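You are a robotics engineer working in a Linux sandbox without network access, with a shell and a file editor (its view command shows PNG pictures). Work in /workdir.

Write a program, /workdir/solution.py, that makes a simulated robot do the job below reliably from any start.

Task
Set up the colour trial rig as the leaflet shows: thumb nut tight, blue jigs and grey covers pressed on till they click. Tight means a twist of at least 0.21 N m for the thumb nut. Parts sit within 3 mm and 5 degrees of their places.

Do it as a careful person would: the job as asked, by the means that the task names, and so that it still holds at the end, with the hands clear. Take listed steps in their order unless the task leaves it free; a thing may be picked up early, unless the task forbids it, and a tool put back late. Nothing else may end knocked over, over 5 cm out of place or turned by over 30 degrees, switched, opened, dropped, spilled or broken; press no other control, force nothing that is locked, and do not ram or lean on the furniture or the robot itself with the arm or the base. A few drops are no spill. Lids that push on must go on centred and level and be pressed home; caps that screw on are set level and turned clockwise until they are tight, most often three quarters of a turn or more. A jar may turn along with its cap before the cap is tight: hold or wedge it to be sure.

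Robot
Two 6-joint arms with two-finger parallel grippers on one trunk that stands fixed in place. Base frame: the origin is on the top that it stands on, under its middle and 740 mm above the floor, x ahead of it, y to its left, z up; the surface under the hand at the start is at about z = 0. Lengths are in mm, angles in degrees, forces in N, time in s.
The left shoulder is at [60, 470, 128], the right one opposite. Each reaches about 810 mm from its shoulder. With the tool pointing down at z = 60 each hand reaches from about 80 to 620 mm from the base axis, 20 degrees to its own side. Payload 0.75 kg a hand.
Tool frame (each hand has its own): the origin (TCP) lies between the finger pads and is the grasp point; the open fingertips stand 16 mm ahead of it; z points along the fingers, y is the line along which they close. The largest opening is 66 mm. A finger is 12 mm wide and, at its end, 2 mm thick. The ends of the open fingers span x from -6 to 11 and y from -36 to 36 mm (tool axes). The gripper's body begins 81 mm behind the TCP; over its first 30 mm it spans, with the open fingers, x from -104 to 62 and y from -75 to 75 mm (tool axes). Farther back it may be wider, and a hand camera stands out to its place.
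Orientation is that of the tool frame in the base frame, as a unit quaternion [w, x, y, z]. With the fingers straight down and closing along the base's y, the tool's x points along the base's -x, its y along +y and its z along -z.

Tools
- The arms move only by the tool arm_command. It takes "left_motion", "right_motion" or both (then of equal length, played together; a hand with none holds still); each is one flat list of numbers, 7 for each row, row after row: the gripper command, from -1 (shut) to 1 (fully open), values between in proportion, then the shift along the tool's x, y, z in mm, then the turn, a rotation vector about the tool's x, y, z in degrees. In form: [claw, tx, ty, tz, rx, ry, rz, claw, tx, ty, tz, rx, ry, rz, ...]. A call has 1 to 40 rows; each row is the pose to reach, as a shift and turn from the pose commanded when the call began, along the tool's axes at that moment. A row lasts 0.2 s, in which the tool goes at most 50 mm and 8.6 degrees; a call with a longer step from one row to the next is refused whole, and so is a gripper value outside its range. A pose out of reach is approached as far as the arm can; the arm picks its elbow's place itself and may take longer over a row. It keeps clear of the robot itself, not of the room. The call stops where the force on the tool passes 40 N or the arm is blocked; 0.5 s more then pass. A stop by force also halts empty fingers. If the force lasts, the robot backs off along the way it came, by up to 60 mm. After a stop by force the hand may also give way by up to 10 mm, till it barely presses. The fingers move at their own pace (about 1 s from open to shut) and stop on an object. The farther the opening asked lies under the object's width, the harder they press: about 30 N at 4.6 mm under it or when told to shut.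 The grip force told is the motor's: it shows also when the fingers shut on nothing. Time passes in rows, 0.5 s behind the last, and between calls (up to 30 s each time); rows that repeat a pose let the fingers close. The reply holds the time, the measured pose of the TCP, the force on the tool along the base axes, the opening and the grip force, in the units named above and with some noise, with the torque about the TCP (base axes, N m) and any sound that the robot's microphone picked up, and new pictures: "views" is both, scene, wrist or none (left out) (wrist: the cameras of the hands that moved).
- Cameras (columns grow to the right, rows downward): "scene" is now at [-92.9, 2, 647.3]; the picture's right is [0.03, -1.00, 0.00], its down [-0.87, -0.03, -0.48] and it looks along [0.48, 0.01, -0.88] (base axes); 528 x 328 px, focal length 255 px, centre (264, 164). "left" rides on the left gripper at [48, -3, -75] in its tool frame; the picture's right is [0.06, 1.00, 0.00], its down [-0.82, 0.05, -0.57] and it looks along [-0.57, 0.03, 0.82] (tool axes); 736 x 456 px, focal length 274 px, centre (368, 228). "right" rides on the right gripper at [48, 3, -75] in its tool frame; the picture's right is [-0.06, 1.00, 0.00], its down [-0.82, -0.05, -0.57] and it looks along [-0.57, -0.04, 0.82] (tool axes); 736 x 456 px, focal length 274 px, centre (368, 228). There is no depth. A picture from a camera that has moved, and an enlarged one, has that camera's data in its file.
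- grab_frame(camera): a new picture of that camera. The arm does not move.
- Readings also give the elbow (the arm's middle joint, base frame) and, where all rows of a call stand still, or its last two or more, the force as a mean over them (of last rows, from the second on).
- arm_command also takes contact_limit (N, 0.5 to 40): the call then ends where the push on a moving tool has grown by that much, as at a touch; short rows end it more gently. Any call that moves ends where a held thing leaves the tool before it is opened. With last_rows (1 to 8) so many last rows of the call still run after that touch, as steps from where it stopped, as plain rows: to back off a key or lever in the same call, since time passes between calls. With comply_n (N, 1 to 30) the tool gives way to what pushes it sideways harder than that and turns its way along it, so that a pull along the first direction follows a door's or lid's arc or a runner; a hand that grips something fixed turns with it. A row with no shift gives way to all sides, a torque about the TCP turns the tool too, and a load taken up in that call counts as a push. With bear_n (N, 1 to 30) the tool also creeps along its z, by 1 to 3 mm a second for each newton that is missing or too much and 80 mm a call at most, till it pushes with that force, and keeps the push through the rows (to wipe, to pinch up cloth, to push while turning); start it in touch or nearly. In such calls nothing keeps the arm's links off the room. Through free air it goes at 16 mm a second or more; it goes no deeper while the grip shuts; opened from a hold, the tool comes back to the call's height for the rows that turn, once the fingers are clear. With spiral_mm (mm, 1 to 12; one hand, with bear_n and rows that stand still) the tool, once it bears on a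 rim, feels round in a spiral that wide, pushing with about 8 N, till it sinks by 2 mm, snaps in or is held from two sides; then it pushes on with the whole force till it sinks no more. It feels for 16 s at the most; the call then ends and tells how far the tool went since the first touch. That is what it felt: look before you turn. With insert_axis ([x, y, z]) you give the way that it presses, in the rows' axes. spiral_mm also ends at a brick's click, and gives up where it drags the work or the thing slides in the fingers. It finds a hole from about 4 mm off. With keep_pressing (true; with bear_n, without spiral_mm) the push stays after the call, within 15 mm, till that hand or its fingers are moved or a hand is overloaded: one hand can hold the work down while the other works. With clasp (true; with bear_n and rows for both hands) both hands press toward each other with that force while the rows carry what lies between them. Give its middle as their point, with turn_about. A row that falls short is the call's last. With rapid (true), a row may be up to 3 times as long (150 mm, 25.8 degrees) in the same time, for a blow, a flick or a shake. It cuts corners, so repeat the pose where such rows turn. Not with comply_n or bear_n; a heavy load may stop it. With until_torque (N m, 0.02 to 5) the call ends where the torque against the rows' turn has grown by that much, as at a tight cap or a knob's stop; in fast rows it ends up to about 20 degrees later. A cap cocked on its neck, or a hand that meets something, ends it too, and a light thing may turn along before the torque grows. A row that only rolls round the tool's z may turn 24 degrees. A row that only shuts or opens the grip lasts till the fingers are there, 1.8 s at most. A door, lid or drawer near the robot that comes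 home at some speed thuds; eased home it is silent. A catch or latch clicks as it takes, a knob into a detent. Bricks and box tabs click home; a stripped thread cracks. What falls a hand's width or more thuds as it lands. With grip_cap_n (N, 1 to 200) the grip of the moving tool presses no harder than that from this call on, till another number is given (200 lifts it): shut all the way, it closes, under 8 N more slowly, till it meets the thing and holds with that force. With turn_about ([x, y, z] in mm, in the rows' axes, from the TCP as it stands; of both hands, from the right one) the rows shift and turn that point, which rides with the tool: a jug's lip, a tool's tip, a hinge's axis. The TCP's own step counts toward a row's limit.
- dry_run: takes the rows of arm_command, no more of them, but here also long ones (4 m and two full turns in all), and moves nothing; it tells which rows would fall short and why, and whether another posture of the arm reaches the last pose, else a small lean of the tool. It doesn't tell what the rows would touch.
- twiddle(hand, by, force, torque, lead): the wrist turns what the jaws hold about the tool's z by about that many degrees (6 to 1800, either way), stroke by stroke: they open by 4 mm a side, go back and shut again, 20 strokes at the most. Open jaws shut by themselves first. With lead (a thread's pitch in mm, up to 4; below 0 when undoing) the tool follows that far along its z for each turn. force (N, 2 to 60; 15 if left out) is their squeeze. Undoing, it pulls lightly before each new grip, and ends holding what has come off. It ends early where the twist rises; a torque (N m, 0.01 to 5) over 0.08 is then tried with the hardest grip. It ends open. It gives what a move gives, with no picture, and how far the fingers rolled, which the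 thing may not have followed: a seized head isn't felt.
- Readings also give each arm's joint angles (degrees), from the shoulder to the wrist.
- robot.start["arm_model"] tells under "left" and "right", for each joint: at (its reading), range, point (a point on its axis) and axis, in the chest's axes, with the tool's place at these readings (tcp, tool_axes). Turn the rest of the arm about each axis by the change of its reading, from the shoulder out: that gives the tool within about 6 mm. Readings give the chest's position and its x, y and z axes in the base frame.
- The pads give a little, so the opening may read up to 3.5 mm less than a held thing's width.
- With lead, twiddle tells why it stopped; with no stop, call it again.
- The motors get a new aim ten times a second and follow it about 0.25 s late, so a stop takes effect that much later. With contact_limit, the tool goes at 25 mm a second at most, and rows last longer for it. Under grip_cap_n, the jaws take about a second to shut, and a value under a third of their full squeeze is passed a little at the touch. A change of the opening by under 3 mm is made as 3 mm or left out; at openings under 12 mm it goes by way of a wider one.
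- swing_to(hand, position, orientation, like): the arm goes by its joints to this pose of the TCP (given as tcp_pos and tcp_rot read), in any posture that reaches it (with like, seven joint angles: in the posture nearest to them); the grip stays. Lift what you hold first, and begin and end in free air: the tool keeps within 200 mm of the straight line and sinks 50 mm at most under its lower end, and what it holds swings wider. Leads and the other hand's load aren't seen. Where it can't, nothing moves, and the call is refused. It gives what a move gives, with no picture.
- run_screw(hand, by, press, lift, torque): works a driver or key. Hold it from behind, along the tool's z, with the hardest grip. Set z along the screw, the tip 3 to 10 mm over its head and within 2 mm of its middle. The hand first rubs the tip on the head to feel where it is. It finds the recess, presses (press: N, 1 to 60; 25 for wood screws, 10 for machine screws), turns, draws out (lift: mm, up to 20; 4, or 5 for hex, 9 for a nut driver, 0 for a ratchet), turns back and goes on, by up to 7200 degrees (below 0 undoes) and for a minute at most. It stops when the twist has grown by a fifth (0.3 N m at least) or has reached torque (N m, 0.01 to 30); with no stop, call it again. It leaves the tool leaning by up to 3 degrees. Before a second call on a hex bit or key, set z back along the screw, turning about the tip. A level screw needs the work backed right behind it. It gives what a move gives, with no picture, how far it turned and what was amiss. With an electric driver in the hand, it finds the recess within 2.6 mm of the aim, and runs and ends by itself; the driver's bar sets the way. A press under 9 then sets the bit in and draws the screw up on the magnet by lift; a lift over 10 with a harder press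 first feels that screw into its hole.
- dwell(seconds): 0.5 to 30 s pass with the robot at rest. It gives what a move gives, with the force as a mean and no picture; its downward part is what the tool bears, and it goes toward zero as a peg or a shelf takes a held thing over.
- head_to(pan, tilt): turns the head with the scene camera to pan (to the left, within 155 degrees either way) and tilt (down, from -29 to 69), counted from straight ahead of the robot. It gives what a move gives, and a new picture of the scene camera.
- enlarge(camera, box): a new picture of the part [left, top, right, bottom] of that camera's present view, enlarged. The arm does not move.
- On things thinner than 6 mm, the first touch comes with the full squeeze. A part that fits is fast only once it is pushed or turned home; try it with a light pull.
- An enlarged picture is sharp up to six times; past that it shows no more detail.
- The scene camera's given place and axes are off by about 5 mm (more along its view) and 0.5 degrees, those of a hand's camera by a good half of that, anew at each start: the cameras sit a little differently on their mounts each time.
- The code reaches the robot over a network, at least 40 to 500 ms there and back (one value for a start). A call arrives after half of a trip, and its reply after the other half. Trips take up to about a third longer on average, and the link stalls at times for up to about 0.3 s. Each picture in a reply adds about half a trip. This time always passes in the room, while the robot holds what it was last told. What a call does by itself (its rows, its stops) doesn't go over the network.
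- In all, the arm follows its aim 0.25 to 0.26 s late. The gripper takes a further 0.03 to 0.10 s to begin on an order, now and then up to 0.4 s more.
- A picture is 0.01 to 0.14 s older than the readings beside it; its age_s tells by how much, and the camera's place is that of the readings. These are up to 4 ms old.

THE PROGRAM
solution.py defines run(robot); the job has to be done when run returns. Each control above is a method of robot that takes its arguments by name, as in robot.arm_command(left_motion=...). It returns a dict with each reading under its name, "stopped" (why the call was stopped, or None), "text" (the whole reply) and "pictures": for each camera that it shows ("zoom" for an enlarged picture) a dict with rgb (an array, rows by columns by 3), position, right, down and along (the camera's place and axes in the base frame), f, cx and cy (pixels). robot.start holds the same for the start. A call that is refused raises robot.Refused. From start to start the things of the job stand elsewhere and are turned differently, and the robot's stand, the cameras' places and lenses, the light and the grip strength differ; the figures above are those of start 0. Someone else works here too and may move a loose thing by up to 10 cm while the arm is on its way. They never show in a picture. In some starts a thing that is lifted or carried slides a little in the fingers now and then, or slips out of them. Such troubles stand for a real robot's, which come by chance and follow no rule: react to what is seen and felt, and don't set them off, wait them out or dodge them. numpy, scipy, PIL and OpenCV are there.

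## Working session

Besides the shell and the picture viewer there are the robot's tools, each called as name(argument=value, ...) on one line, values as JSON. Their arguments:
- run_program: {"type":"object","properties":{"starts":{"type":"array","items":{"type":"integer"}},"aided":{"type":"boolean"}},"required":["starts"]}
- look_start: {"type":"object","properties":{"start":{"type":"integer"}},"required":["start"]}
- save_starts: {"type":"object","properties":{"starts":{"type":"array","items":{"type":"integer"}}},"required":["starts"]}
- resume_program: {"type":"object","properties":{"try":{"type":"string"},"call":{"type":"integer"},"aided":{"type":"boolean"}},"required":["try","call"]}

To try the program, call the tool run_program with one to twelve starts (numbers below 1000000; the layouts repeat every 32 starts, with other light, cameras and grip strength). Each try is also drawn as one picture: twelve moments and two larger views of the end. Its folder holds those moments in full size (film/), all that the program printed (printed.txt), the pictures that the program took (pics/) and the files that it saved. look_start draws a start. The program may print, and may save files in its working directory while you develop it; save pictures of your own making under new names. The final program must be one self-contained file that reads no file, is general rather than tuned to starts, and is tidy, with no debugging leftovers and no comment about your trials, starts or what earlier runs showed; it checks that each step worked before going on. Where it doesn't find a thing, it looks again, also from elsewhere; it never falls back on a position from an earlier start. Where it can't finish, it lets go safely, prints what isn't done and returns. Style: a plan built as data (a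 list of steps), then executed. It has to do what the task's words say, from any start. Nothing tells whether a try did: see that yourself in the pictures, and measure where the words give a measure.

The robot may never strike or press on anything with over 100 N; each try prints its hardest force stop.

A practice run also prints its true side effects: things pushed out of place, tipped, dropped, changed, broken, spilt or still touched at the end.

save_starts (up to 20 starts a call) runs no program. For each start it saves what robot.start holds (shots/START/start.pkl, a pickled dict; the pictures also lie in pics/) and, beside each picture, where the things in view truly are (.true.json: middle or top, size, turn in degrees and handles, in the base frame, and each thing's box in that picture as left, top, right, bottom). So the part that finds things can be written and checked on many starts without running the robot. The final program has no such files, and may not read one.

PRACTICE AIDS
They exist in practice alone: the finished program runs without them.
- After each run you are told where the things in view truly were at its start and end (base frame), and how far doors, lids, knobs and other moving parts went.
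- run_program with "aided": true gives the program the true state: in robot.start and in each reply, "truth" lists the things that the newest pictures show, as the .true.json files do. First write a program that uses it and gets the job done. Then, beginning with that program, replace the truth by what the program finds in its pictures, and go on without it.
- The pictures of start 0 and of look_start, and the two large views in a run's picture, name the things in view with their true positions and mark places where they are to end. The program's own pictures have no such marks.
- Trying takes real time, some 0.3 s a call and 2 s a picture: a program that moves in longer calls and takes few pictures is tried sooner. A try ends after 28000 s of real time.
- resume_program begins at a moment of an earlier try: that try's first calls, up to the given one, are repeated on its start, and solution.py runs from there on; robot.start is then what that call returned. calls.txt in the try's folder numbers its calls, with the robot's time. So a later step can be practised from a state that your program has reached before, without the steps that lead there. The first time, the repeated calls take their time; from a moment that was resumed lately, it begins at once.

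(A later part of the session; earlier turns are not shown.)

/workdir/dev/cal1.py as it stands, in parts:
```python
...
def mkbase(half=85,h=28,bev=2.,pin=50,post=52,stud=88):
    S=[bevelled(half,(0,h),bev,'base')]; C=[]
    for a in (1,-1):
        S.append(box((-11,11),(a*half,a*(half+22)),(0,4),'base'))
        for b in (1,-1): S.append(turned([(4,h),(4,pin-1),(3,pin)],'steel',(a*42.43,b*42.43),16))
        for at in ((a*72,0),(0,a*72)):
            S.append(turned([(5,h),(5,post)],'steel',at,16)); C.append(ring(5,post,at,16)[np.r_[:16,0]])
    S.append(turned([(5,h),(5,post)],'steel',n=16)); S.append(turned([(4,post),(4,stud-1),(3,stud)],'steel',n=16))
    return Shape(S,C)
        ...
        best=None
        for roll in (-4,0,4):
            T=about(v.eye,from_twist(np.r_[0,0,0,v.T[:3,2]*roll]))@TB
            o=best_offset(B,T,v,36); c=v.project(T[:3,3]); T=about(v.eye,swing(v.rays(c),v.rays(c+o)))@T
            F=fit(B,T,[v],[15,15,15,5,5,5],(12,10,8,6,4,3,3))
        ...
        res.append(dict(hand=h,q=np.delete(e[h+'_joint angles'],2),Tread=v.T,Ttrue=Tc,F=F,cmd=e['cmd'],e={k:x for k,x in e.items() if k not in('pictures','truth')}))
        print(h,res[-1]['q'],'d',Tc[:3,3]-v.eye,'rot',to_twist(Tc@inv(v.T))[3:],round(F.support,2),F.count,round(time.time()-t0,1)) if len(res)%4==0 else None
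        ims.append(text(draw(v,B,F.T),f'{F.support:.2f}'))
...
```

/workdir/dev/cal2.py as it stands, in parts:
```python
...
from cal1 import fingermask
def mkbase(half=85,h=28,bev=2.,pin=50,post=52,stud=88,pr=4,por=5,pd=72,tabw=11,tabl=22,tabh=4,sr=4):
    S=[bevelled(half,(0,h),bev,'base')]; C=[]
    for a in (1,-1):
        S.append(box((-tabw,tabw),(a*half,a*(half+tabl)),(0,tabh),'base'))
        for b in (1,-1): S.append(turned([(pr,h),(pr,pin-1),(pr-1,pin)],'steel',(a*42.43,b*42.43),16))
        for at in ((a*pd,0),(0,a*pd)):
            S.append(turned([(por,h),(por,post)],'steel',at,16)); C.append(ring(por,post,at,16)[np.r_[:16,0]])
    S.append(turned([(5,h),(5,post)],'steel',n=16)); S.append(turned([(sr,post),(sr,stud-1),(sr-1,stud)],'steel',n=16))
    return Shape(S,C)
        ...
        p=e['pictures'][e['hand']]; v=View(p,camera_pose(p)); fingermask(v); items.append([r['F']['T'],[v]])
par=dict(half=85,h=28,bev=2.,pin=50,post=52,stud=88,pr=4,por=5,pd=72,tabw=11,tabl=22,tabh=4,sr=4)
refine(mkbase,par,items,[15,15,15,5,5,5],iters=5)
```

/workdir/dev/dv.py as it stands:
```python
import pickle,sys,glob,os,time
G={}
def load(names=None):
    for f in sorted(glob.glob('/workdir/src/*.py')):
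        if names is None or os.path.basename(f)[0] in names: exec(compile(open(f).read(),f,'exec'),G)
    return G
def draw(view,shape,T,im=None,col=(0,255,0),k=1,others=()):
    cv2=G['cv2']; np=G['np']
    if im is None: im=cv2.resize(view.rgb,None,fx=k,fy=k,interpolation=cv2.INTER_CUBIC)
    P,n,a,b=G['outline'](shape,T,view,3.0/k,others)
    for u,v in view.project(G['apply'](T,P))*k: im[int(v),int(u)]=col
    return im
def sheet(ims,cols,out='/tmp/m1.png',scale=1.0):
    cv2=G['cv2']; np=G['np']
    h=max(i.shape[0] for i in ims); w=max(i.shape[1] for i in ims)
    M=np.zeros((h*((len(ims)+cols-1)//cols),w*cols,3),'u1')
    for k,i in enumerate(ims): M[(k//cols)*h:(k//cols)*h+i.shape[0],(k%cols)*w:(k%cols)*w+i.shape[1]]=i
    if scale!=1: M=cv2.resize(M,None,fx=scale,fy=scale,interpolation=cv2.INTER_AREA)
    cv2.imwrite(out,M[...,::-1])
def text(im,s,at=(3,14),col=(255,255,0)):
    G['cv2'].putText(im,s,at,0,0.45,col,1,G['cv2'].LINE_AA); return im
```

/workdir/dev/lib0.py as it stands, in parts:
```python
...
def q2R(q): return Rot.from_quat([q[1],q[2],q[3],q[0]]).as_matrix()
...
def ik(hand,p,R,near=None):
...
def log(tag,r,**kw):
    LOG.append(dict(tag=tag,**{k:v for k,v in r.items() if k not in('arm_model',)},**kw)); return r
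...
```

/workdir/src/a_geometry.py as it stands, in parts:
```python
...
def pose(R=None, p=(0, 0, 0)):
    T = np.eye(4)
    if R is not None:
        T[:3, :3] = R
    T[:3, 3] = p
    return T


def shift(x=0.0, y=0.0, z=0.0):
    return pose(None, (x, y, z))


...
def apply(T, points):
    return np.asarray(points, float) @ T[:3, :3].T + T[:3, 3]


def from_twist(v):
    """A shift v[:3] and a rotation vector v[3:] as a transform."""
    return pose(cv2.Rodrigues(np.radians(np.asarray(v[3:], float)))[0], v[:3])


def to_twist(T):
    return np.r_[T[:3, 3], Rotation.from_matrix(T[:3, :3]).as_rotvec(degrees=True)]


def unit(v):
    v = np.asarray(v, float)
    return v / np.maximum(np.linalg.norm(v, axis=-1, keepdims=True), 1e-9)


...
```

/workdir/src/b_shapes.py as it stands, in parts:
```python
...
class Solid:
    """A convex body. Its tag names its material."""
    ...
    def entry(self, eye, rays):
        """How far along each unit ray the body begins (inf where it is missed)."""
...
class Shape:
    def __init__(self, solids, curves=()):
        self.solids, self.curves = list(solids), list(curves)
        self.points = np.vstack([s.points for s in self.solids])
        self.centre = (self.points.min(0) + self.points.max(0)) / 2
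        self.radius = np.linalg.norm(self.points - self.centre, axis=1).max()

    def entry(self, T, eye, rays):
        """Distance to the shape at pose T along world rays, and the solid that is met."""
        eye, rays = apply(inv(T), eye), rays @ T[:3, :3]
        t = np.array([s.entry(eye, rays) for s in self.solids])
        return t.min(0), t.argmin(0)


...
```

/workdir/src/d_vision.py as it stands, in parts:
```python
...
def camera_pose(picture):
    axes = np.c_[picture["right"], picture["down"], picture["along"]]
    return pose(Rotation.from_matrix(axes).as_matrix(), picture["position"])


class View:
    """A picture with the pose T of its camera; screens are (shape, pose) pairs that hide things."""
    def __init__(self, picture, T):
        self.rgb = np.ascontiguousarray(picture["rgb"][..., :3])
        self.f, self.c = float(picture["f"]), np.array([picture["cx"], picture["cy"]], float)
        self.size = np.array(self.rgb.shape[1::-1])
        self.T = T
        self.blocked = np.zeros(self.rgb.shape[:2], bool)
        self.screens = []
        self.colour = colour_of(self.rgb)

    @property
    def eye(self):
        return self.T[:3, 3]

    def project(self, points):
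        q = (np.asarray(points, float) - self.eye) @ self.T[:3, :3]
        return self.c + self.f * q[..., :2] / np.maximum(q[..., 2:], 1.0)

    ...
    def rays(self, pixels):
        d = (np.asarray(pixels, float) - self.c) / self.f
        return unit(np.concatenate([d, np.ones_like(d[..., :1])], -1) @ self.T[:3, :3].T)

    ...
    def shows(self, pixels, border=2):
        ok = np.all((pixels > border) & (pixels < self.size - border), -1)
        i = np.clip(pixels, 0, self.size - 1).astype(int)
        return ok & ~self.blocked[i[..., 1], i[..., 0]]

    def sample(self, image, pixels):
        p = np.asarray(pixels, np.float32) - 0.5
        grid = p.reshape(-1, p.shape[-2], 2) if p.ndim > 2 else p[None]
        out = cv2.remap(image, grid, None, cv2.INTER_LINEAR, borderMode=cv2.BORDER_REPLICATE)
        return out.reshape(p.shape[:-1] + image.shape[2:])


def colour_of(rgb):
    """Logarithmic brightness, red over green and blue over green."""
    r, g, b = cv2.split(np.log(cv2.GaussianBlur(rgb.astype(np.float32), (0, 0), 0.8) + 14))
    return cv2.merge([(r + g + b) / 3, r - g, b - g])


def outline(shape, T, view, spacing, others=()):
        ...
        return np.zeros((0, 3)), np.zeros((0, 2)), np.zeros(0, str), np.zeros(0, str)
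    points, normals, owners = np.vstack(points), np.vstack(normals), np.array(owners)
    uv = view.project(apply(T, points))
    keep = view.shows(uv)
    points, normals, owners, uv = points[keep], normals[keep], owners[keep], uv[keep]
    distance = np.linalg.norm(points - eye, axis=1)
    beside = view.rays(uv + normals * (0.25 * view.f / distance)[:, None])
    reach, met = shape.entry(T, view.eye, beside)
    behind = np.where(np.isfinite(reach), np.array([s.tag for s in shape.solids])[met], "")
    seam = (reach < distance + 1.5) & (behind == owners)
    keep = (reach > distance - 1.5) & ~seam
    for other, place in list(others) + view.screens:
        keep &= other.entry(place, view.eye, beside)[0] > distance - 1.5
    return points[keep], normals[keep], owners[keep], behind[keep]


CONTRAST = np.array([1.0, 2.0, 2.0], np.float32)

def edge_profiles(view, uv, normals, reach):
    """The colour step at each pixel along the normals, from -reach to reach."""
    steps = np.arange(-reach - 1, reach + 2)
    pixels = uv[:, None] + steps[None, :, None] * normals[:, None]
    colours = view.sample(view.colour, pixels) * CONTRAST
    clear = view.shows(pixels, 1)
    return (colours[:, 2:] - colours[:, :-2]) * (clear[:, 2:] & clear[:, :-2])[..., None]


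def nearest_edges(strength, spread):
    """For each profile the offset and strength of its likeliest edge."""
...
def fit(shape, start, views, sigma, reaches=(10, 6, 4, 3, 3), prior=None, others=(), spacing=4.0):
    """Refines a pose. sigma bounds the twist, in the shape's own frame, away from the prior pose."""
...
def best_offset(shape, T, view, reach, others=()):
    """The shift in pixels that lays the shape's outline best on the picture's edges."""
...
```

```bash
cd /workdir; python3 - <<'EOF'
import re
s=open('src/d_vision.py').read()
s=s.replace('''        self.colour = colour_of(self.rgb)
''','''        self.smooth = cv2.GaussianBlur(self.rgb.astype(np.float32), (0, 0), 0.8)
        self.level = cv2.GaussianBlur(self.smooth.mean(2), (0, 0), 6) + 20
''')
s=s.replace('''CONTRAST = np.array([1.0, 2.0, 2.0], np.float32)''','''CONTRAST = np.array([[1 / 3, 2, 0], [1 / 3, -2, -2], [1 / 3, 0, 2]], np.float32)''')
s=s.replace('''    colours = view.sample(view.colour, pixels) * CONTRAST
    clear = view.shows(pixels, 1)
    return (colours[:, 2:] - colours[:, :-2]) * (clear[:, 2:] & clear[:, :-2])[..., None]''','''    colours = view.sample(view.smooth, pixels) @ CONTRAST
    clear = view.shows(pixels, 1)
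    gain = (clear[:, 2:] & clear[:, :-2]) / view.sample(view.level, pixels[:, 1:-1])
    return (colours[:, 2:] - colours[:, :-2]) * gain[..., None]''')
open('src/d_vision.py','w').write(s)
s=open('dev/cal1.py').read()
s=s.replace('half=85,h=28,bev=2.,pin=50,post=52,stud=88','half=85,h=30,bev=2.8,pin=52,post=55,stud=92').replace('(-11,11)','(-12,12)').replace('[(4,h),(4,pin-1),(3,pin)]','[(3.7,h),(3.7,pin-1),(2.7,pin)]')
s=s.replace("if len(res)%4==0","if 0").replace("(-4,0,4)","(-4,0,4)").replace("best_offset(B,T,v,36)","best_offset(B,T,v,46)")
open('dev/cal1.py','w').write(s)
EOF
python3 dev/cal1.py; sed -i 's/^par=dict(half=85,h=28,bev=2.,pin=50,post=52,stud=88,pr=4/par=dict(half=85,h=30,bev=2.8,pin=52,post=55,stud=92,pr=3.7/; s/iters=5/iters=3/' dev/cal2.py; python3 dev/cal2.py
cat > dev/cal3.py <<'EOF'
import sys; sys.path.insert(0,'/workdir/dev')
from dv import *; globals().update(load('abd'))
from scipy.optimize import least_squares
np.set_printoptions(precision=2,suppress=True,linewidth=170)
SIDE={'right':1,'left':-1}
def frames(h,q,E=None):
    s=SIDE[h]; out=[]; T=shift(60,-470*s,128)
    links=[np.eye(4),np.eye(4),shift(59.55,0,300),shift(0,0,200),shift(0,0,100),shift(0,0,104.7)]
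    for i in range(6):
        T=T@links[i]
        if E is not None: T=T@from_twist(E[i])
        T=T@([rz,ry,ry,rz,ry,rz][i](q[i]*[s,1,1,s,1,s][i])); out.append(T)
    return out,T@shift(0,0,95)
M=[(1,(20,0,200),0.8),(2,(0,0,100),0.65),(3,(0,0,50),0.4),(4,(0,0,40),0.08),(5,(-15,0,10),0.55)]
def torque(h,q):
    F,_=frames(h,q); s=SIDE[h]; t=np.zeros(6); V=np.zeros((6,3))
    for j in range(6):
        ax=F[j][:3,[2,1,1,2,1,2][j]]*[s,1,1,s,1,s][j]
        for k,c,m in M:
            if k>=j: V[j]+=np.cross(apply(F[k],c)-F[j][:3,3],[0,0,-9.81*m])/1000
        t[j]=V[j]@ax
    return t,V
D=pickle.load(open('/tmp/cal1.pkl','rb'))
for st in D:
  TB,res=D[st]
  for h in SIDE:
    R=[r for r in res if r['hand']==h and r['F']['support']>0.72]
    mount=[inv(frames(h,r['q'])[1])@r['Tread'] for r in R]; C=mount[0]@from_twist(np.mean([to_twist(inv(mount[0])@m) for m in mount],0))
    tq=np.array([torque(h,r['q'])[0] for r in R])
    import lib0
    lag=np.array([lib0.ik(h,*r['cmd'])-r['q'] for r in R])
    if st==0 and h=='right': print('tq',tq.mean(0),tq.std(0),'lag',lag.mean(0),lag.std(0))
    for name,use in [('off',[]),('off+comp',[0]),('off+comp+sign',[0,1]),('off+comp+lag',[0,2]),('off+comp+gain',[0,3]),('off+comp+sin',[0,4,5]),('all',[0,1,2,3,4,5])]:
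        def feats(i): 
            q=R[i]['q']; return np.array([tq[i]/[9,9,6,1,1.5,.3],np.tanh(tq[i]/[1,.3,.3,.05,.05,.02]),np.tanh(lag[i]/0.1),(q-[50,30,50,0,90,0])/60,np.sin(np.radians(q)),np.cos(np.radians(q))])[use]
        FE=[feats(i) for i in range(len(R))]
        def resid(x,raw=False):
            out=[]
            for i,r in enumerate(R):
                dq=x[:6]+((x[18:].reshape(-1,6)*FE[i]).sum(0) if use else 0)
                Tt=frames(h,r['q']+dq)[1]; Tc=Tt@inv(frames(h,r['q'])[1])@r['Tread']@from_twist(x[6:12])
                a=TB@from_twist(x[12:18]); b=Tc@inv(r['Ttrue'])@TB
                e=to_twist(inv(a)@b)
                out.append(e if raw else e/[.5,.5,.5,.2,.2,.2])
            if raw: return np.array(out)
            return np.r_[np.ravel(out),x[:6]/3,x[6:12]/[2,2,2,.3,.3,.3],x[12:18]/[6,6,6,.5,.5,.7],x[18:]/1.5]
        s=least_squares(resid,np.zeros(18+6*len(use)))
        print(st,h,name,len(R),'rms',resid(s.x,True).std(0))
        if name in('off+comp','all'): print('   off',s.x[:6],'cam',s.x[6:12],'base',s.x[12:18]); print(s.x[18:].reshape(-1,6))
EOF
python3 dev/cal3.py
```

```text
0 [338.4  20.7  -3.6   0.    0.1   0.5] 0.8456692695617676
[87. 86. 87. 81. 82. 91. 87. 90. 54. 92. 87. 51. 90. 88. 88. 91. 89. 89. 90. 89. 88. 88. 88. 87. 89. 81. 85. 86. 42. 74. 89. 91. 91. 37. 88. 83. 90. 76. 87.
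 81. 91. 41. 91. 91. 88. 39. 93. 81. 33. 93. 24. 85.]
3 [337.7  15.2   1.3  -0.3  -0.2   0.1] 0.8587402701377869
[85. 89. 87. 85. 86. 89. 80. 87. 88. 87. 80. 90. 90. 83. 88. 93. 88. 90. 87. 88. 87. 88. 81. 88. 89. 81. 86. 87. 88. 86. 89. 92. 86. 84. 88. 83. 91. 81. 89.
 86. 90. 86. 90. 88. 87. 84. 92. 80. 86. 92. 86. 87.]
0.869 {'half': 84.8, 'h': 29.98, 'bev': 2.56, 'pin': 52.17, 'post': 55.18, 'stud': 91.97, 'pr': 3.71, 'por': 5.02, 'pd': 72.04, 'tabw': 11.73, 'tabl': 22.0, 'tabh': 3.84, 'sr': 3.99}
0.875 {'half': 84.78, 'h': 29.89, 'bev': 2.55, 'pin': 52.07, 'post': 55.08, 'stud': 91.87, 'pr': 3.72, 'por': 5.02, 'pd': 72.03, 'tabw': 11.77, 'tabl': 22.03, 'tabh': 3.63, 'sr': 3.99}
0.874 {'half': 84.77, 'h': 29.86, 'bev': 2.54, 'pin': 52.05, 'post': 55.06, 'stud': 91.84, 'pr': 3.72, 'por': 5.02, 'pd': 72.02, 'tabw': 11.78, 'tabl': 22.03, 'tabh': 3.59, 'sr': 3.99}
tq [0.   7.06 3.56 0.02 0.14 0.01] [0.   1.32 0.13 0.25 0.09 0.02] lag [ 0.06  0.05 -0.48 -0.12  0.05 -0.03] [0.27 0.72 0.48 0.27 0.23 0.31]
0 right off 24 rms [0.32 0.31 0.28 0.11 0.11 0.07]
0 right off+comp 24 rms [0.31 0.32 0.28 0.11 0.12 0.07]
   off [ 1.12  0.15  0.22 -3.57  1.32 -1.79] cam [-2.05  1.1  -1.54  0.09 -0.01  0.02] base [-4.21 -1.33  4.94  0.37 -0.06 -0.46]
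[[ 0.   -0.11 -0.74  0.26  0.47 -0.09]]
0 right off+comp+sign 24 rms [0.31 0.31 0.28 0.11 0.12 0.07]
0 right off+comp+lag 24 rms [0.28 0.31 0.27 0.11 0.12 0.07]
0 right off+comp+gain 24 rms [0.26 0.29 0.27 0.11 0.12 0.07]
0 right off+comp+sin 24 rms [0.27 0.27 0.27 0.1  0.11 0.07]
0 right all 24 rms [0.26 0.25 0.26 0.1  0.11 0.07]
   off [ 0.79 -0.03  0.16 -3.35  1.57 -1.76] cam [-1.95  0.25 -0.23  0.08 -0.01  0.01] base [-4.27 -1.13  3.77  0.37 -0.05 -0.46]
[[-0.   -0.23 -0.37  0.4   0.47  0.37]
 [ 0.   -0.01  0.04  0.02  0.02 -0.06]
 [-0.03 -0.   -0.02 -0.01 -0.   -0.03]
 [ 0.03  0.29 -0.14  0.5   0.26  0.01]
 [ 0.37  0.27 -0.01 -0.37 -0.16 -0.01]
 [ 0.09  0.22 -0.54 -0.23  0.   -0.03]]
0 left off 20 rms [0.72 0.84 0.83 0.23 0.31 0.12]
0 left off+comp 20 rms [0.7  0.84 0.84 0.23 0.31 0.12]
   off [ 1.02  0.01 -0.65 -3.44 -1.25 -0.85] cam [-3.51  0.22  4.03 -0.08  0.12  0.19] base [ 6.69 -0.35  8.96 -0.66 -0.33 -0.64]
[[ 0.   -0.08  0.04 -0.14  0.01 -0.65]]
0 left off+comp+sign 20 rms [0.7  0.8  0.86 0.23 0.31 0.12]
0 left off+comp+lag 20 rms [0.63 0.8  0.8  0.23 0.29 0.11]
0 left off+comp+gain 20 rms [0.61 0.69 0.81 0.21 0.31 0.08]
0 left off+comp+sin 20 rms [0.51 0.67 0.76 0.21 0.28 0.1 ]
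0 left all 20 rms [0.42 0.61 0.7  0.21 0.27 0.1 ]
   off [-0.07  1.45 -2.47 -2.44  0.12 -1.01] cam [-3.35  1.59  2.44 -0.06  0.12  0.18] base [ 8.72 -3.54  4.75 -0.55 -0.28 -0.71]
[[-0.    0.21  0.93 -0.49  1.29 -0.04]
 [ 0.    0.36 -0.62  0.03 -0.11  0.  ]
 [ 0.01 -0.11 -0.07 -0.05 -0.02 -0.06]
 [-0.16  0.32  0.11 -0.4  -0.01  0.12]
 [ 0.64 -0.87  1.3   0.24 -1.8  -0.13]
 [ 1.17 -0.62  0.26 -1.08 -0.7   0.15]]
3 right off 26 rms [0.28 0.15 0.32 0.09 0.08 0.05]
3 right off+comp 26 rms [0.27 0.16 0.32 0.09 0.08 0.05]
   off [ 0.3  -0.38  0.72 -0.65 -2.71  1.98] cam [ 0.77 -0.76  1.68  0.14  0.15  0.11] base [ 3.13  4.81 -1.8   0.66  0.33  0.03]
[[-0.   -0.02  0.19  0.06  0.06  0.17]]
3 right off+comp+sign 26 rms [0.28 0.16 0.31 0.09 0.08 0.05]
3 right off+comp+lag 26 rms [0.26 0.15 0.3  0.09 0.08 0.04]
3 right off+comp+gain 26 rms [0.26 0.14 0.29 0.09 0.08 0.05]
3 right off+comp+sin 26 rms [0.24 0.14 0.29 0.09 0.08 0.04]
3 right all 26 rms [0.22 0.13 0.27 0.08 0.07 0.04]
   off [ 0.16 -0.24  0.53 -0.75 -2.55  2.  ] cam [ 0.79 -1.14  2.13  0.15  0.14  0.11] base [ 3.31  5.25 -1.01  0.76  0.28  0.02]
[[-0.   -0.    0.11 -0.12 -0.03  0.  ]
 [ 0.   -0.06  0.13  0.02 -0.01  0.04]
 [ 0.01  0.   -0.02  0.01 -0.02 -0.01]
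 [-0.12  0.3   0.02  0.58 -0.04 -0.14]
 [ 0.28 -0.16  0.07 -0.53 -0.07  0.18]
 [-0.13 -0.09 -0.17  0.12 -0.11 -0.05]]
3 left off 26 rms [0.46 0.41 0.41 0.09 0.17 0.04]
3 left off+comp 26 rms [0.45 0.36 0.38 0.09 0.17 0.04]
   off [ 0.78 -0.14  0.13 -2.41  1.75 -2.26] cam [-1.17 -2.38 -2.   -0.11  0.04  0.08] base [-1.85  5.56  5.58 -0.23 -0.41 -0.13]
[[-0.   -0.09 -1.62 -0.12  0.57 -0.19]]
3 left off+comp+sign 26 rms [0.44 0.35 0.39 0.09 0.16 0.03]
3 left off+comp+lag 26 rms [0.44 0.35 0.37 0.09 0.17 0.04]
3 left off+comp+gain 26 rms [0.41 0.31 0.38 0.08 0.17 0.04]
3 left off+comp+sin 26 rms [0.39 0.28 0.35 0.08 0.16 0.04]
3 left all 26 rms [0.37 0.25 0.35 0.08 0.16 0.04]
   off [ 0.24  0.65 -0.79 -1.99  2.44 -2.3 ] cam [-1.06 -2.37 -2.02 -0.11  0.04  0.08] base [-1.61  5.3   2.57 -0.05 -0.33 -0.16]
[[-0.   -0.43  0.03 -0.25  0.59 -0.02]
 [-0.    0.16 -0.2   0.03 -0.02  0.01]
 [ 0.   -0.03 -0.02  0.   -0.01  0.  ]
 [-0.14  0.23 -0.53 -0.12  0.23 -0.01]
 [ 0.46 -0.06  0.48 -0.05 -0.81  0.01]
 [ 0.4  -0.29 -0.53 -0.49 -0.04  0.04]]
```

```bash
cd /workdir; python3 - <<'EOF'
s=open('dev/cal3.py').read()
s=s.replace("for name,use in [('off',[]),('off+comp',[0]),('off+comp+sign',[0,1]),('off+comp+lag',[0,2]),('off+comp+gain',[0,3]),('off+comp+sin',[0,4,5]),('all',[0,1,2,3,4,5])]:","for name,use in [('off',[]),('off+comp',[0])]:")
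s=s.replace("s=least_squares(resid,np.zeros(18+6*len(use)))","s=least_squares(resid,np.zeros(18+6*len(use)),loss='cauchy')")
s=s.replace("if name in('off+comp','all'):","if h=='left' and name=='off':\n            for r,e,t in zip(R,resid(s.x,True),tq):\n                if np.abs(e[:3]).max()>0.6: print('      ',r['q'].round(),e,round(r['F']['support'],2),r['F']['count'],t[3:])\n        if 1:")
open('dev/cal3.py','w').write(s)
EOF
python3 dev/cal3.py
```

```text
tq [0.   7.06 3.56 0.02 0.14 0.01] [0.   1.32 0.13 0.25 0.09 0.02] lag [ 0.06  0.05 -0.48 -0.12  0.05 -0.03] [0.27 0.72 0.48 0.27 0.23 0.31]
0 right off 24 rms [0.33 0.32 0.27 0.11 0.11 0.07]
   off [ 1.16 -0.19 -0.15 -3.57  1.35 -1.75] cam [-2.14  1.56 -2.29  0.1   0.    0.01] base [-4.62 -1.11  7.94  0.56 -0.15 -0.45]
[]
0 right off+comp 24 rms [0.32 0.33 0.27 0.11 0.12 0.07]
   off [ 1.16  0.1   0.13 -3.57  1.29 -1.76] cam [-2.08  1.18 -1.68  0.09 -0.01  0.  ] base [-4.44 -1.07  5.48  0.42 -0.08 -0.44]
[[-0.   -0.09 -0.56  0.17  0.46 -0.13]]
0 left off 20 rms [0.77 0.87 0.81 0.23 0.33 0.11]
       [ 71.   8.  97. -24.  54.   8.] [ 3.23 -2.44 -2.81 -0.31 -1.32  0.34] 0.76 318 [ 0.2   0.27 -0.03]
       [ 37.  32.  49.  28.  98. -67.] [ 0.83  0.64  0.3   0.04 -0.5   0.16] 0.91 318 [-0.36  0.05  0.01]
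       [ 82.  54.  20. -36. 110. -66.] [ 0.55 -2.99  1.07 -0.2  -0.18 -0.14] 0.81 305 [ 0.29  0.02 -0.02]
       [ 75.  52.  18. -26. 116. -40.] [ 0.21 -0.08 -1.93  0.86  0.15 -0.15] 0.85 302 [ 0.21  0.02 -0.02]
   off [ 1.04 -0.1  -0.6  -3.46 -1.07 -1.05] cam [-3.53  0.72  3.72 -0.05  0.18  0.16] base [ 5.76  1.19  9.62 -0.5  -0.21 -0.79]
[]
0 left off+comp 20 rms [0.77 0.88 0.8  0.25 0.32 0.1 ]
   off [ 1.15 -0.26 -0.18 -3.47 -1.05 -1.06] cam [-3.52  1.03  3.18 -0.04  0.18  0.16] base [ 4.54  1.32 10.34 -0.47 -0.21 -0.91]
[[ 0.    0.09 -0.5  -0.04 -0.28 -0.14]]
3 right off 26 rms [0.28 0.16 0.32 0.09 0.08 0.05]
   off [ 0.34 -0.46  0.87 -0.65 -2.7   2.02] cam [ 0.74 -0.59  1.46  0.15  0.17  0.1 ] base [ 2.68  4.9  -1.09  0.71  0.34  0.05]
[]
3 right off+comp 26 rms [0.28 0.16 0.31 0.09 0.08 0.05]
   off [ 0.35 -0.42  0.75 -0.64 -2.7   2.02] cam [ 0.74 -0.61  1.5   0.15  0.17  0.1 ] base [ 2.75  5.09 -1.04  0.72  0.33  0.05]
[[-0.   -0.03  0.14 -0.02  0.    0.2 ]]
3 left off 26 rms [0.46 0.43 0.42 0.09 0.17 0.04]
       [ 81.  52.  18. -35. 110.  52.] [ 0.55 -0.67  0.88  0.02 -0.06 -0.01] 0.84 293 [ 0.39  0.08 -0.02]
       [ 62.  15.  77.  -3.  74. 107.] [ 0.62 -0.29 -0.78 -0.05 -0.3   0.04] 0.88 306 [0.11 0.14 0.02]
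       [ 70.   8.  97. -24.  54.   8.] [ 1.95 -1.36 -1.15 -0.3  -0.56 -0.05] 0.81 338 [ 0.2   0.27 -0.03]
       [ 82.  55.  17. -36. 111. -66.] [-0.01 -1.19  0.77 -0.03 -0.   -0.03] 0.8 341 [ 0.29  0.02 -0.02]
       [ 75.  51.  20. -26. 114. -39.] [ 0.25 -0.71  0.11  0.08 -0.12 -0.03] 0.87 335 [ 0.21  0.02 -0.02]
   off [ 0.65 -0.23 -0.77 -2.42  1.86 -2.33] cam [-1.09 -2.3  -2.02 -0.11  0.04  0.07] base [-1.24  7.08  5.35 -0.12 -0.34 -0.04]
[]
3 left off+comp 26 rms [0.47 0.37 0.39 0.08 0.17 0.04]
   off [ 0.66 -0.04  0.17 -2.42  1.82 -2.31] cam [-1.08 -2.45 -1.84 -0.11  0.04  0.07] base [-1.21  6.69  4.94 -0.12 -0.34 -0.04]
[[ 0.   -0.14 -1.69 -0.01  0.53 -0.09]]
```

```bash
cd /workdir; cat > /tmp/t.py <<'EOF'
import sys; sys.path.insert(0,'/workdir/dev')
from lib0 import *
np.set_printoptions(precision=2,suppress=True,linewidth=170)
L=pickle.load(open('/workdir/runs/007_start0/log.pkl','rb'))
prev=None
for e in L:
    if e['tag'] in('fr','open'):
        qc=ik('right',*e['cmd']); q=ik('right',e['right_tcp_pos'],q2R(e['right_tcp_rot']))
        if prev is None: q0=qc
        if e['tag']=='open' and e['right_gripper_width'] not in(66,33,0): continue
        print(e['clock'],'cmd',(qc-q0)[[0,1,2,4,5]],'lag',qc-q,e['right_wrist_force']); prev=q
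EOF
python3 /tmp/t.py
```

```text
40.3 cmd [0. 0. 0. 0. 0.] lag [ 0.24 -0.3  -0.71 -0.53  0.1   0.17] [2.0, 1.6, -1.8]
47.1 cmd [0. 0. 0. 0. 0.] lag [ 0.21 -0.18 -0.57 -0.38  0.16  0.24] [3.7, 3.1, 0.7]
55.8 cmd [0. 0. 0. 0. 0.] lag [ 0.28  0.01 -0.51 -0.63 -0.01  0.33] [1.8, 1.1, -1.0]
56.8 cmd [-0.11  0.14 -0.17  0.03 -0.11] lag [ 0.09  0.14 -0.69 -0.47  0.21  0.14] [1.9, 2.8, 0.6]
57.7 cmd [-0.21  0.28 -0.34  0.06 -0.21] lag [ 0.    0.31 -0.89 -0.4   0.31  0.15] [-0.5, -0.2, -2.0]
58.6 cmd [-0.32  0.42 -0.51  0.1  -0.32] lag [-0.07  0.44 -1.02 -0.4   0.32  0.08] [-0.5, -0.6, -0.5]
59.5 cmd [-0.42  0.56 -0.69  0.13 -0.42] lag [ 0.05  0.62 -1.01 -0.49  0.37  0.21] [-3.1, -2.8, -2.8]
60.3 cmd [-0.63  0.84 -1.03  0.2  -0.63] lag [-0.08  0.87 -0.93 -0.43  0.44 -0.04] [-4.4, -4.2, -2.9]
61.2 cmd [-0.83  1.12 -1.38  0.27 -0.83] lag [-0.03  0.87 -0.9  -0.43  0.41  0.01] [-5.1, -3.7, -2.3]
62.1 cmd [-0.73  0.98 -1.21  0.23 -0.73] lag [ 0.08  0.72 -0.69 -0.43  0.35  0.12] [-3.1, -2.8, -2.8]
63.0 cmd [-0.63  0.84 -1.03  0.2  -0.63] lag [ 0.19  0.55 -0.48 -0.43  0.31  0.22] [-2.5, -1.2, -1.9]
64.0 cmd [-0.52  0.7  -0.86  0.16 -0.52] lag [ 0.29  0.41 -0.3  -0.43  0.27  0.33] [2.1, 1.9, 3.1]
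64.9 cmd [-0.42  0.56 -0.69  0.13 -0.42] lag [ 0.39  0.3  -0.16 -0.43  0.25  0.43] [4.0, 3.1, 2.1]
65.8 cmd [-0.21  0.28 -0.34  0.06 -0.21] lag [ 0.37  0.02 -0.13 -0.41  0.16  0.53] [4.6, 3.5, 2.0]
66.7 cmd [0. 0. 0. 0. 0.] lag [ 0.34 -0.21 -0.29 -0.4   0.25  0.49] [5.5, 4.1, 1.5]
67.5 cmd [ 0.21 -0.28  0.34 -0.06  0.21] lag [ 0.26 -0.28 -0.29 -0.31  0.23  0.4 ] [6.5, 5.6, 2.2]
68.5 cmd [0. 0. 0. 0. 0.] lag [ 0.09  0.07 -0.7  -0.4   0.37  0.24] [2.1, 1.7, -1.0]
69.4 cmd [ 0.11  0.13 -0.16  0.03  0.11] lag [ 0.19  0.19 -0.83 -0.4   0.38  0.35] [0.6, 0.9, -1.3]
70.3 cmd [ 0.23  0.26 -0.32  0.06  0.23] lag [ 0.3   0.31 -0.94 -0.4   0.37  0.45] [0.2, -1.0, -2.5]
71.2 cmd [ 0.34  0.39 -0.48  0.09  0.34] lag [ 0.32  0.38 -0.87 -0.48  0.31  0.48] [-1.8, -1.7, -3.5]
72.1 cmd [ 0.45  0.51 -0.64  0.12  0.45] lag [ 0.37  0.57 -1.03 -0.49  0.44  0.53] [-2.0, -2.6, -2.6]
73.0 cmd [ 0.68  0.77 -0.96  0.18  0.68] lag [ 0.32  0.75 -1.08 -0.49  0.48  0.37] [-2.8, -3.3, -3.5]
73.9 cmd [ 0.9   1.03 -1.28  0.25  0.9 ] lag [ 0.35  1.01 -1.13 -0.34  0.59  0.38] [-4.6, -3.4, -2.8]
74.8 cmd [ 0.79  0.9  -1.12  0.22  0.79] lag [ 0.24  0.86 -0.91 -0.34  0.53  0.27] [-3.6, -4.0, -2.4]
75.7 cmd [ 0.68  0.77 -0.96  0.18  0.68] lag [ 0.13  0.73 -0.73 -0.34  0.48  0.16] [-2.1, -2.8, -1.2]
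76.6 cmd [ 0.57  0.64 -0.8   0.15  0.57] lag [ 0.01  0.6  -0.57 -0.34  0.45  0.04] [0.4, 1.8, 1.4]
77.5 cmd [ 0.45  0.51 -0.64  0.12  0.45] lag [-0.1   0.47 -0.43 -0.34  0.44 -0.07] [1.0, 1.9, 1.3]
78.4 cmd [ 0.23  0.26 -0.32  0.06  0.23] lag [-0.05  0.21 -0.15 -0.34  0.25 -0.02] [2.9, 3.5, 1.6]
79.3 cmd [0. 0. 0. 0. 0.] lag [-0.03 -0.04  0.01 -0.33  0.18  0.11] [4.4, 4.5, 1.2]
80.3 cmd [-0.23 -0.26  0.31 -0.06 -0.23] lag [-0.05 -0.27 -0.3  -0.31  0.23  0.09] [5.3, 5.4, 1.8]
81.2 cmd [0. 0. 0. 0. 0.] lag [ 0.18  0.01 -0.65 -0.31  0.3   0.32] [0.5, 0.9, -0.5]
82.1 cmd [ 0.   -0.02 -0.17  0.19  0.  ] lag [ 0.17  0.01 -0.81 -0.31  0.45  0.31] [0.6, -0.9, -3.4]
83.0 cmd [ 0.   -0.03 -0.34  0.38  0.  ] lag [ 0.21 -0.04 -0.79 -0.3   0.34  0.35] [0.4, -0.1, -3.4]
83.9 cmd [ 0.   -0.05 -0.52  0.56  0.  ] lag [ 0.2   0.01 -1.   -0.3   0.48  0.34] [-0.5, -0.4, -3.9]
84.8 cmd [ 0.   -0.06 -0.69  0.75  0.  ] lag [ 0.18 -0.06 -0.9  -0.3   0.3   0.32] [0.2, -0.3, -3.6]
85.6 cmd [ 0.   -0.09 -1.04  1.13  0.  ] lag [ 0.17 -0.01 -1.23 -0.3   0.58  0.31] [-0.3, 0.2, -3.8]
86.5 cmd [ 0.   -0.11 -1.39  1.51  0.  ] lag [ 0.19 -0.05 -1.06 -0.3   0.44  0.32] [1.1, 0.3, -3.5]
87.4 cmd [ 0.   -0.1  -1.22  1.32  0.  ] lag [ 0.19 -0.03 -0.83 -0.3   0.2   0.32] [1.3, 1.6, -0.8]
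88.3 cmd [ 0.   -0.09 -1.04  1.13  0.  ] lag [ 0.19  0.04 -0.68 -0.3   0.14  0.33] [2.5, 3.1, -0.5]
89.2 cmd [ 0.   -0.08 -0.87  0.94  0.  ] lag [ 0.19  0.05 -0.52 -0.31  0.13  0.33] [2.3, 2.2, 1.2]
90.2 cmd [ 0.   -0.06 -0.69  0.75  0.  ] lag [ 0.19  0.09 -0.38 -0.32  0.11  0.33] [1.3, 2.7, 1.2]
91.1 cmd [ 0.   -0.03 -0.34  0.38  0.  ] lag [ 0.24  0.14 -0.13 -0.41  0.06  0.38] [3.6, 3.4, 2.9]
92.0 cmd [0. 0. 0. 0. 0.] lag [ 0.18  0.13 -0.1  -0.33  0.12  0.32] [3.7, 3.4, 2.5]
92.9 cmd [ 0.    0.03  0.34 -0.38  0.  ] lag [ 0.16  0.16 -0.09 -0.25  0.16  0.3 ] [3.6, 3.3, 2.4]
93.8 cmd [0. 0. 0. 0. 0.] lag [ 0.2   0.15 -0.47 -0.33  0.47  0.35] [1.3, 0.4, -0.8]
```

```bash
cd /workdir; rm -f /tmp/m?.png; cat > dev/fing.py <<'EOF'
import sys; sys.path.insert(0,'/workdir/dev')
from shapefit import *
from lib0 import q2R
np.set_printoptions(precision=2,suppress=True,linewidth=170)
def mkf(w,tz=16,x0=-5,x1=5,t0=0,t1=2,a0=-20,a1=20,b0=4,b1=24,c1=18,zz=-25):
    S=[]
    for s in (1,-1):
        P=[(x,s*(w/2+y),tz) for x in(x0,x1) for y in (t0,t1)]+[(a0,s*(w/2+b0),zz),(a1,s*(w/2+b0),zz),(a0,s*(w/2+b1),zz),(c1,s*(w/2+b1),zz)]
        S.append(Solid(np.array(P,float),'finger'))
    return Shape(S)
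def toolview(e,h):
    p=e['pictures'][h]; return View(p,inv(pose(q2R(e[h+'_tcp_rot']),e[h+'_tcp_pos']))@camera_pose(p))
if __name__=='__main__':
    L=[e for e in pickle.load(open('/workdir/runs/007_start0/log.pkl','rb')) if e['tag']=='open']
    ims=[]
    for e in (L[0],L[3],L[5],L[7]):
        v=toolview(e,'right'); v.T=v.T@from_twist([-2.1,1.3,-1.7,.1,0,0]); v.rgb=(255*(v.rgb/255.)**0.6).astype('u1')
        ims.append(draw(v,mkf(e['right_gripper_width']),np.eye(4)))
    print(to_twist(toolview(e,'right').T))
    sheet(ims,2)
EOF
python3 dev/fing.py
```

```text
[ 47.75   3.95 -74.53 -26.85 -28.59  90.15]
```

View /tmp/m1.png

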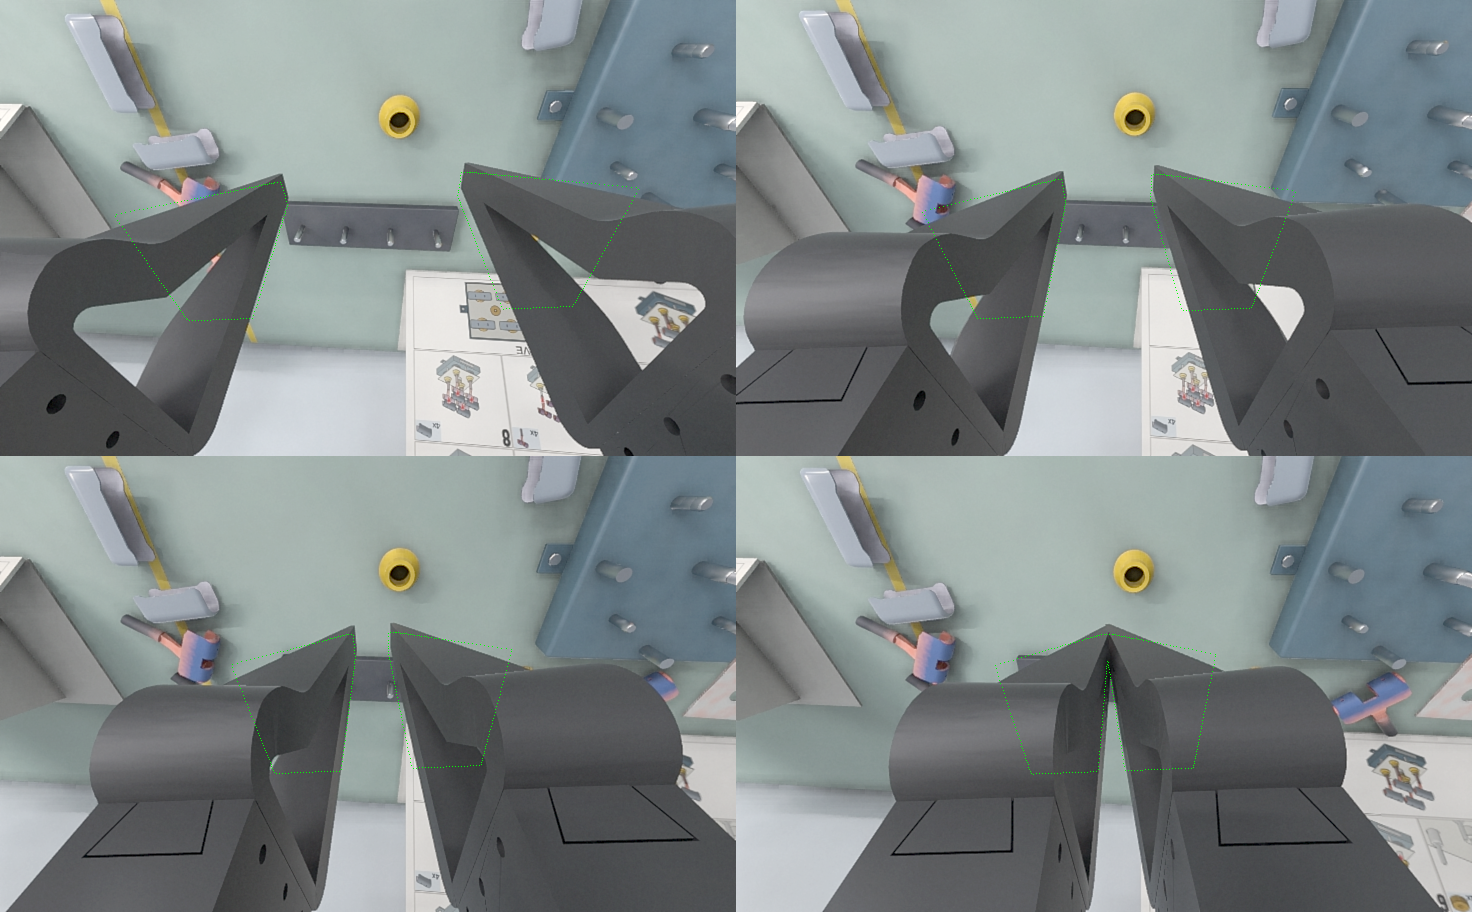

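save_starts(starts=[32,33,34,35,36,37,38,39,64,65,66,67,68,69,70,71])

```text
shots/32: start.pkl, pics/000_scene.true.json, pics/000_right.true.json, pics/000_left.true.json
shots/33: start.pkl, pics/000_scene.true.json, pics/000_right.true.json, pics/000_left.true.json
shots/34: start.pkl, pics/000_scene.true.json, pics/000_right.true.json, pics/000_left.true.json
shots/35: start.pkl, pics/000_scene.true.json, pics/000_right.true.json, pics/000_left.true.json
shots/36: start.pkl, pics/000_scene.true.json, pics/000_right.true.json, pics/000_left.true.json
shots/37: start.pkl, pics/000_scene.true.json, pics/000_right.true.json, pics/000_left.true.json
shots/38: start.pkl, pics/000_scene.true.json, pics/000_right.true.json, pics/000_left.true.json
shots/39: start.pkl, pics/000_scene.true.json, pics/000_right.true.json, pics/000_left.true.json
shots/64: start.pkl, pics/000_scene.true.json, pics/000_right.true.json, pics/000_left.true.json
shots/65: start.pkl, pics/000_scene.true.json, pics/000_right.true.json, pics/000_left.true.json
shots/66: start.pkl, pics/000_scene.true.json, pics/000_right.true.json, pics/000_left.true.json
shots/67: start.pkl, pics/000_scene.true.json, pics/000_right.true.json, pics/000_left.true.json
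shots/68: start.pkl, pics/000_scene.true.json, pics/000_right.true.json, pics/000_left.true.json
shots/69: start.pkl, pics/000_scene.true.json, pics/000_right.true.json, pics/000_left.true.json
shots/70: start.pkl, pics/000_scene.true.json, pics/000_right.true.json, pics/000_left.true.json
shots/71: start.pkl, pics/000_scene.true.json, pics/000_right.true.json, pics/000_left.true.json
```

```bash
cd /workdir; python3 - <<'EOF'
s=open('src/b_shapes.py').read()
s=s.replace("self.points = np.vstack([s.points for s in self.solids])","self.points = np.vstack([s.points for s in self.solids] + self.curves)")
s=s.replace("t = np.array([s.entry(eye, rays) for s in self.solids])","t = np.array([s.entry(eye, rays) for s in self.solids] + [np.full(len(rays), np.inf)])")
open('src/b_shapes.py','w').write(s)
s=open('src/d_vision.py').read()
s=s.replace('np.where(np.isfinite(reach), np.array([s.tag for s in shape.solids])[met], "")','np.where(np.isfinite(reach), np.array([s.tag for s in shape.solids] + [""])[met], "")')
open('src/d_vision.py','w').write(s)
EOF
cat > dev/fing2.py <<'EOF'
import sys; sys.path.insert(0,'/workdir/dev')
from fing import *
from scipy.optimize import least_squares
def mk(w,x):
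    A=(x[0],x[1],-8);B=(x[2],x[3],x[4]);C=(x[2],x[5],x[4]);D=(x[6],x[7],x[8]);E=(x[9],x[10],-35)
    P=np.array([A,B,C,D,E],float)+[0,w/2,0]
    return [P,P*[1,-1,1]]
L=[e for e in pickle.load(open('/workdir/runs/007_start0/log.pkl','rb')) if e['tag']=='open'][:7]
V=[toolview(e,'right') for e in L]; T0=V[0].T@from_twist([-2.1,1.3,-1.7,.1,0,0])
x=np.array([13,15,7.5,2,16,0,-5,0,16,-23,5,0,0.])
def pts(w,x): return np.vstack([np.linspace(a,b,n,endpoint=False)+(b-a)/n/2 for P in mk(w,x) for a,b,n in zip(P,P[1:],(16,2,8,24))]),np.vstack([np.tile(b-a,(n,1)) for P in mk(w,x) for a,b,n in zip(P,P[1:],(16,2,8,24))])
for reach in (10,8,6,4,3,3):
    obs=[]
    for e,v in zip(L,V):
        v.T=shift(0,x[11],0)@rz(x[12])@T0; P,t=pts(e['right_gripper_width'],x); uv=v.project(P); a=unit(v.project(P+t*0.01)-uv); n=np.c_[a[:,1],-a[:,0]]
        gap,s=nearest_edges(np.linalg.norm(edge_profiles(v,uv,n,reach),axis=2),0.6*reach); obs.append((uv+n*gap[:,None],n,np.clip(s/0.3,0,1)))
    x0=x.copy()
    def res(x):
        out=[]
        for e,v,(t,n,w) in zip(L,V,obs):
            v.T=shift(0,x[11],0)@rz(x[12])@T0; out.append(w*((v.project(pts(e['right_gripper_width'],x)[0])-t)*n).sum(1))
        return np.r_[np.concatenate(out),(x-x0)/2]
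    r=least_squares(res,x,loss='cauchy',f_scale=0.2*reach); x=r.x; print(x,np.median(np.abs(r.fun)))
S=Shape([],mk(66,x)); out=[]
for d in sorted(glob.glob('/workdir/shots/*')):
    s=pickle.load(open(d+'/start.pkl','rb'))
    for h in('left','right'):
        v=toolview(s,h); o=best_offset(S,np.eye(4),v,20); c=v.project([0,0,10.]); T=shift(*(v.rays(c+o)-v.rays(c))*98)
        F=fit(S,T,[v],[4,4,4,.2,.2,.2],(10,8,6,4,3,3),prior=np.eye(4)); out.append([*to_twist(F.T),F.support,*to_twist(v.T)])
out=np.array(out); print(out[:6,:7]); print('mean',out[:,:7].mean(0),'std',out[:,:7].std(0),'min sup',out[:,6].min()); print(out[::2,7:].mean(0),out[1::2,7:].mean(0),out[::2,7:].std(0))
EOF
python3 dev/fing2.py
```

```text
[ 12.97  12.16   7.79   2.02  17.1   -0.06  -2.22   0.01  15.05 -20.7    5.27  -0.87   0.24] 0.21608139029193663
[ 13.12  12.33   7.97   1.66  17.03   0.02  -1.8   -0.09  16.19 -20.68   5.27  -0.9    0.16] 0.10879718352491458
[ 13.11  12.35   8.05   1.6   16.88   0.03  -1.77  -0.09  16.36 -20.69   5.27  -0.9    0.15] 0.09557136919059298
[ 13.11  12.35   8.06   1.6   16.85   0.03  -1.76  -0.09  16.4  -20.69   5.27  -0.9    0.15] 0.098022221632644
[ 13.11  12.36   8.06   1.6   16.83   0.03  -1.76  -0.08  16.42 -20.67   5.27  -0.9    0.15] 0.09670138292362775
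[ 13.11  12.36   8.06   1.6   16.83   0.03  -1.76  -0.08  16.42 -20.67   5.27  -0.9    0.15] 0.09810133444328197
[[ 2.19  3.13 -3.96  0.05  0.    0.19  1.  ]
 [-0.06  2.64  1.96 -0.02 -0.04 -0.05  1.  ]
 [-3.19  1.54 -1.09  0.02  0.03 -0.01  0.69]
 [-3.21 -1.48  0.17 -0.07  0.02  0.03  0.67]
 [ 3.   -3.02  1.54 -0.04 -0.04  0.02  0.64]
 [ 0.64  1.59 -1.07  0.   -0.02 -0.19  0.96]]
mean [-0.54  0.03 -0.46 -0.01 -0.    0.01  0.91] std [2.53 1.94 1.82 0.08 0.04 0.11 0.13] min sup 0.64307701587677
[ 47.65  -2.96 -75.93 -28.08 -26.41  83.62] [ 47.46   2.75 -74.78 -26.85 -28.52  90.24] [0.79 0.77 0.15 0.09 0.08 0.07]
```

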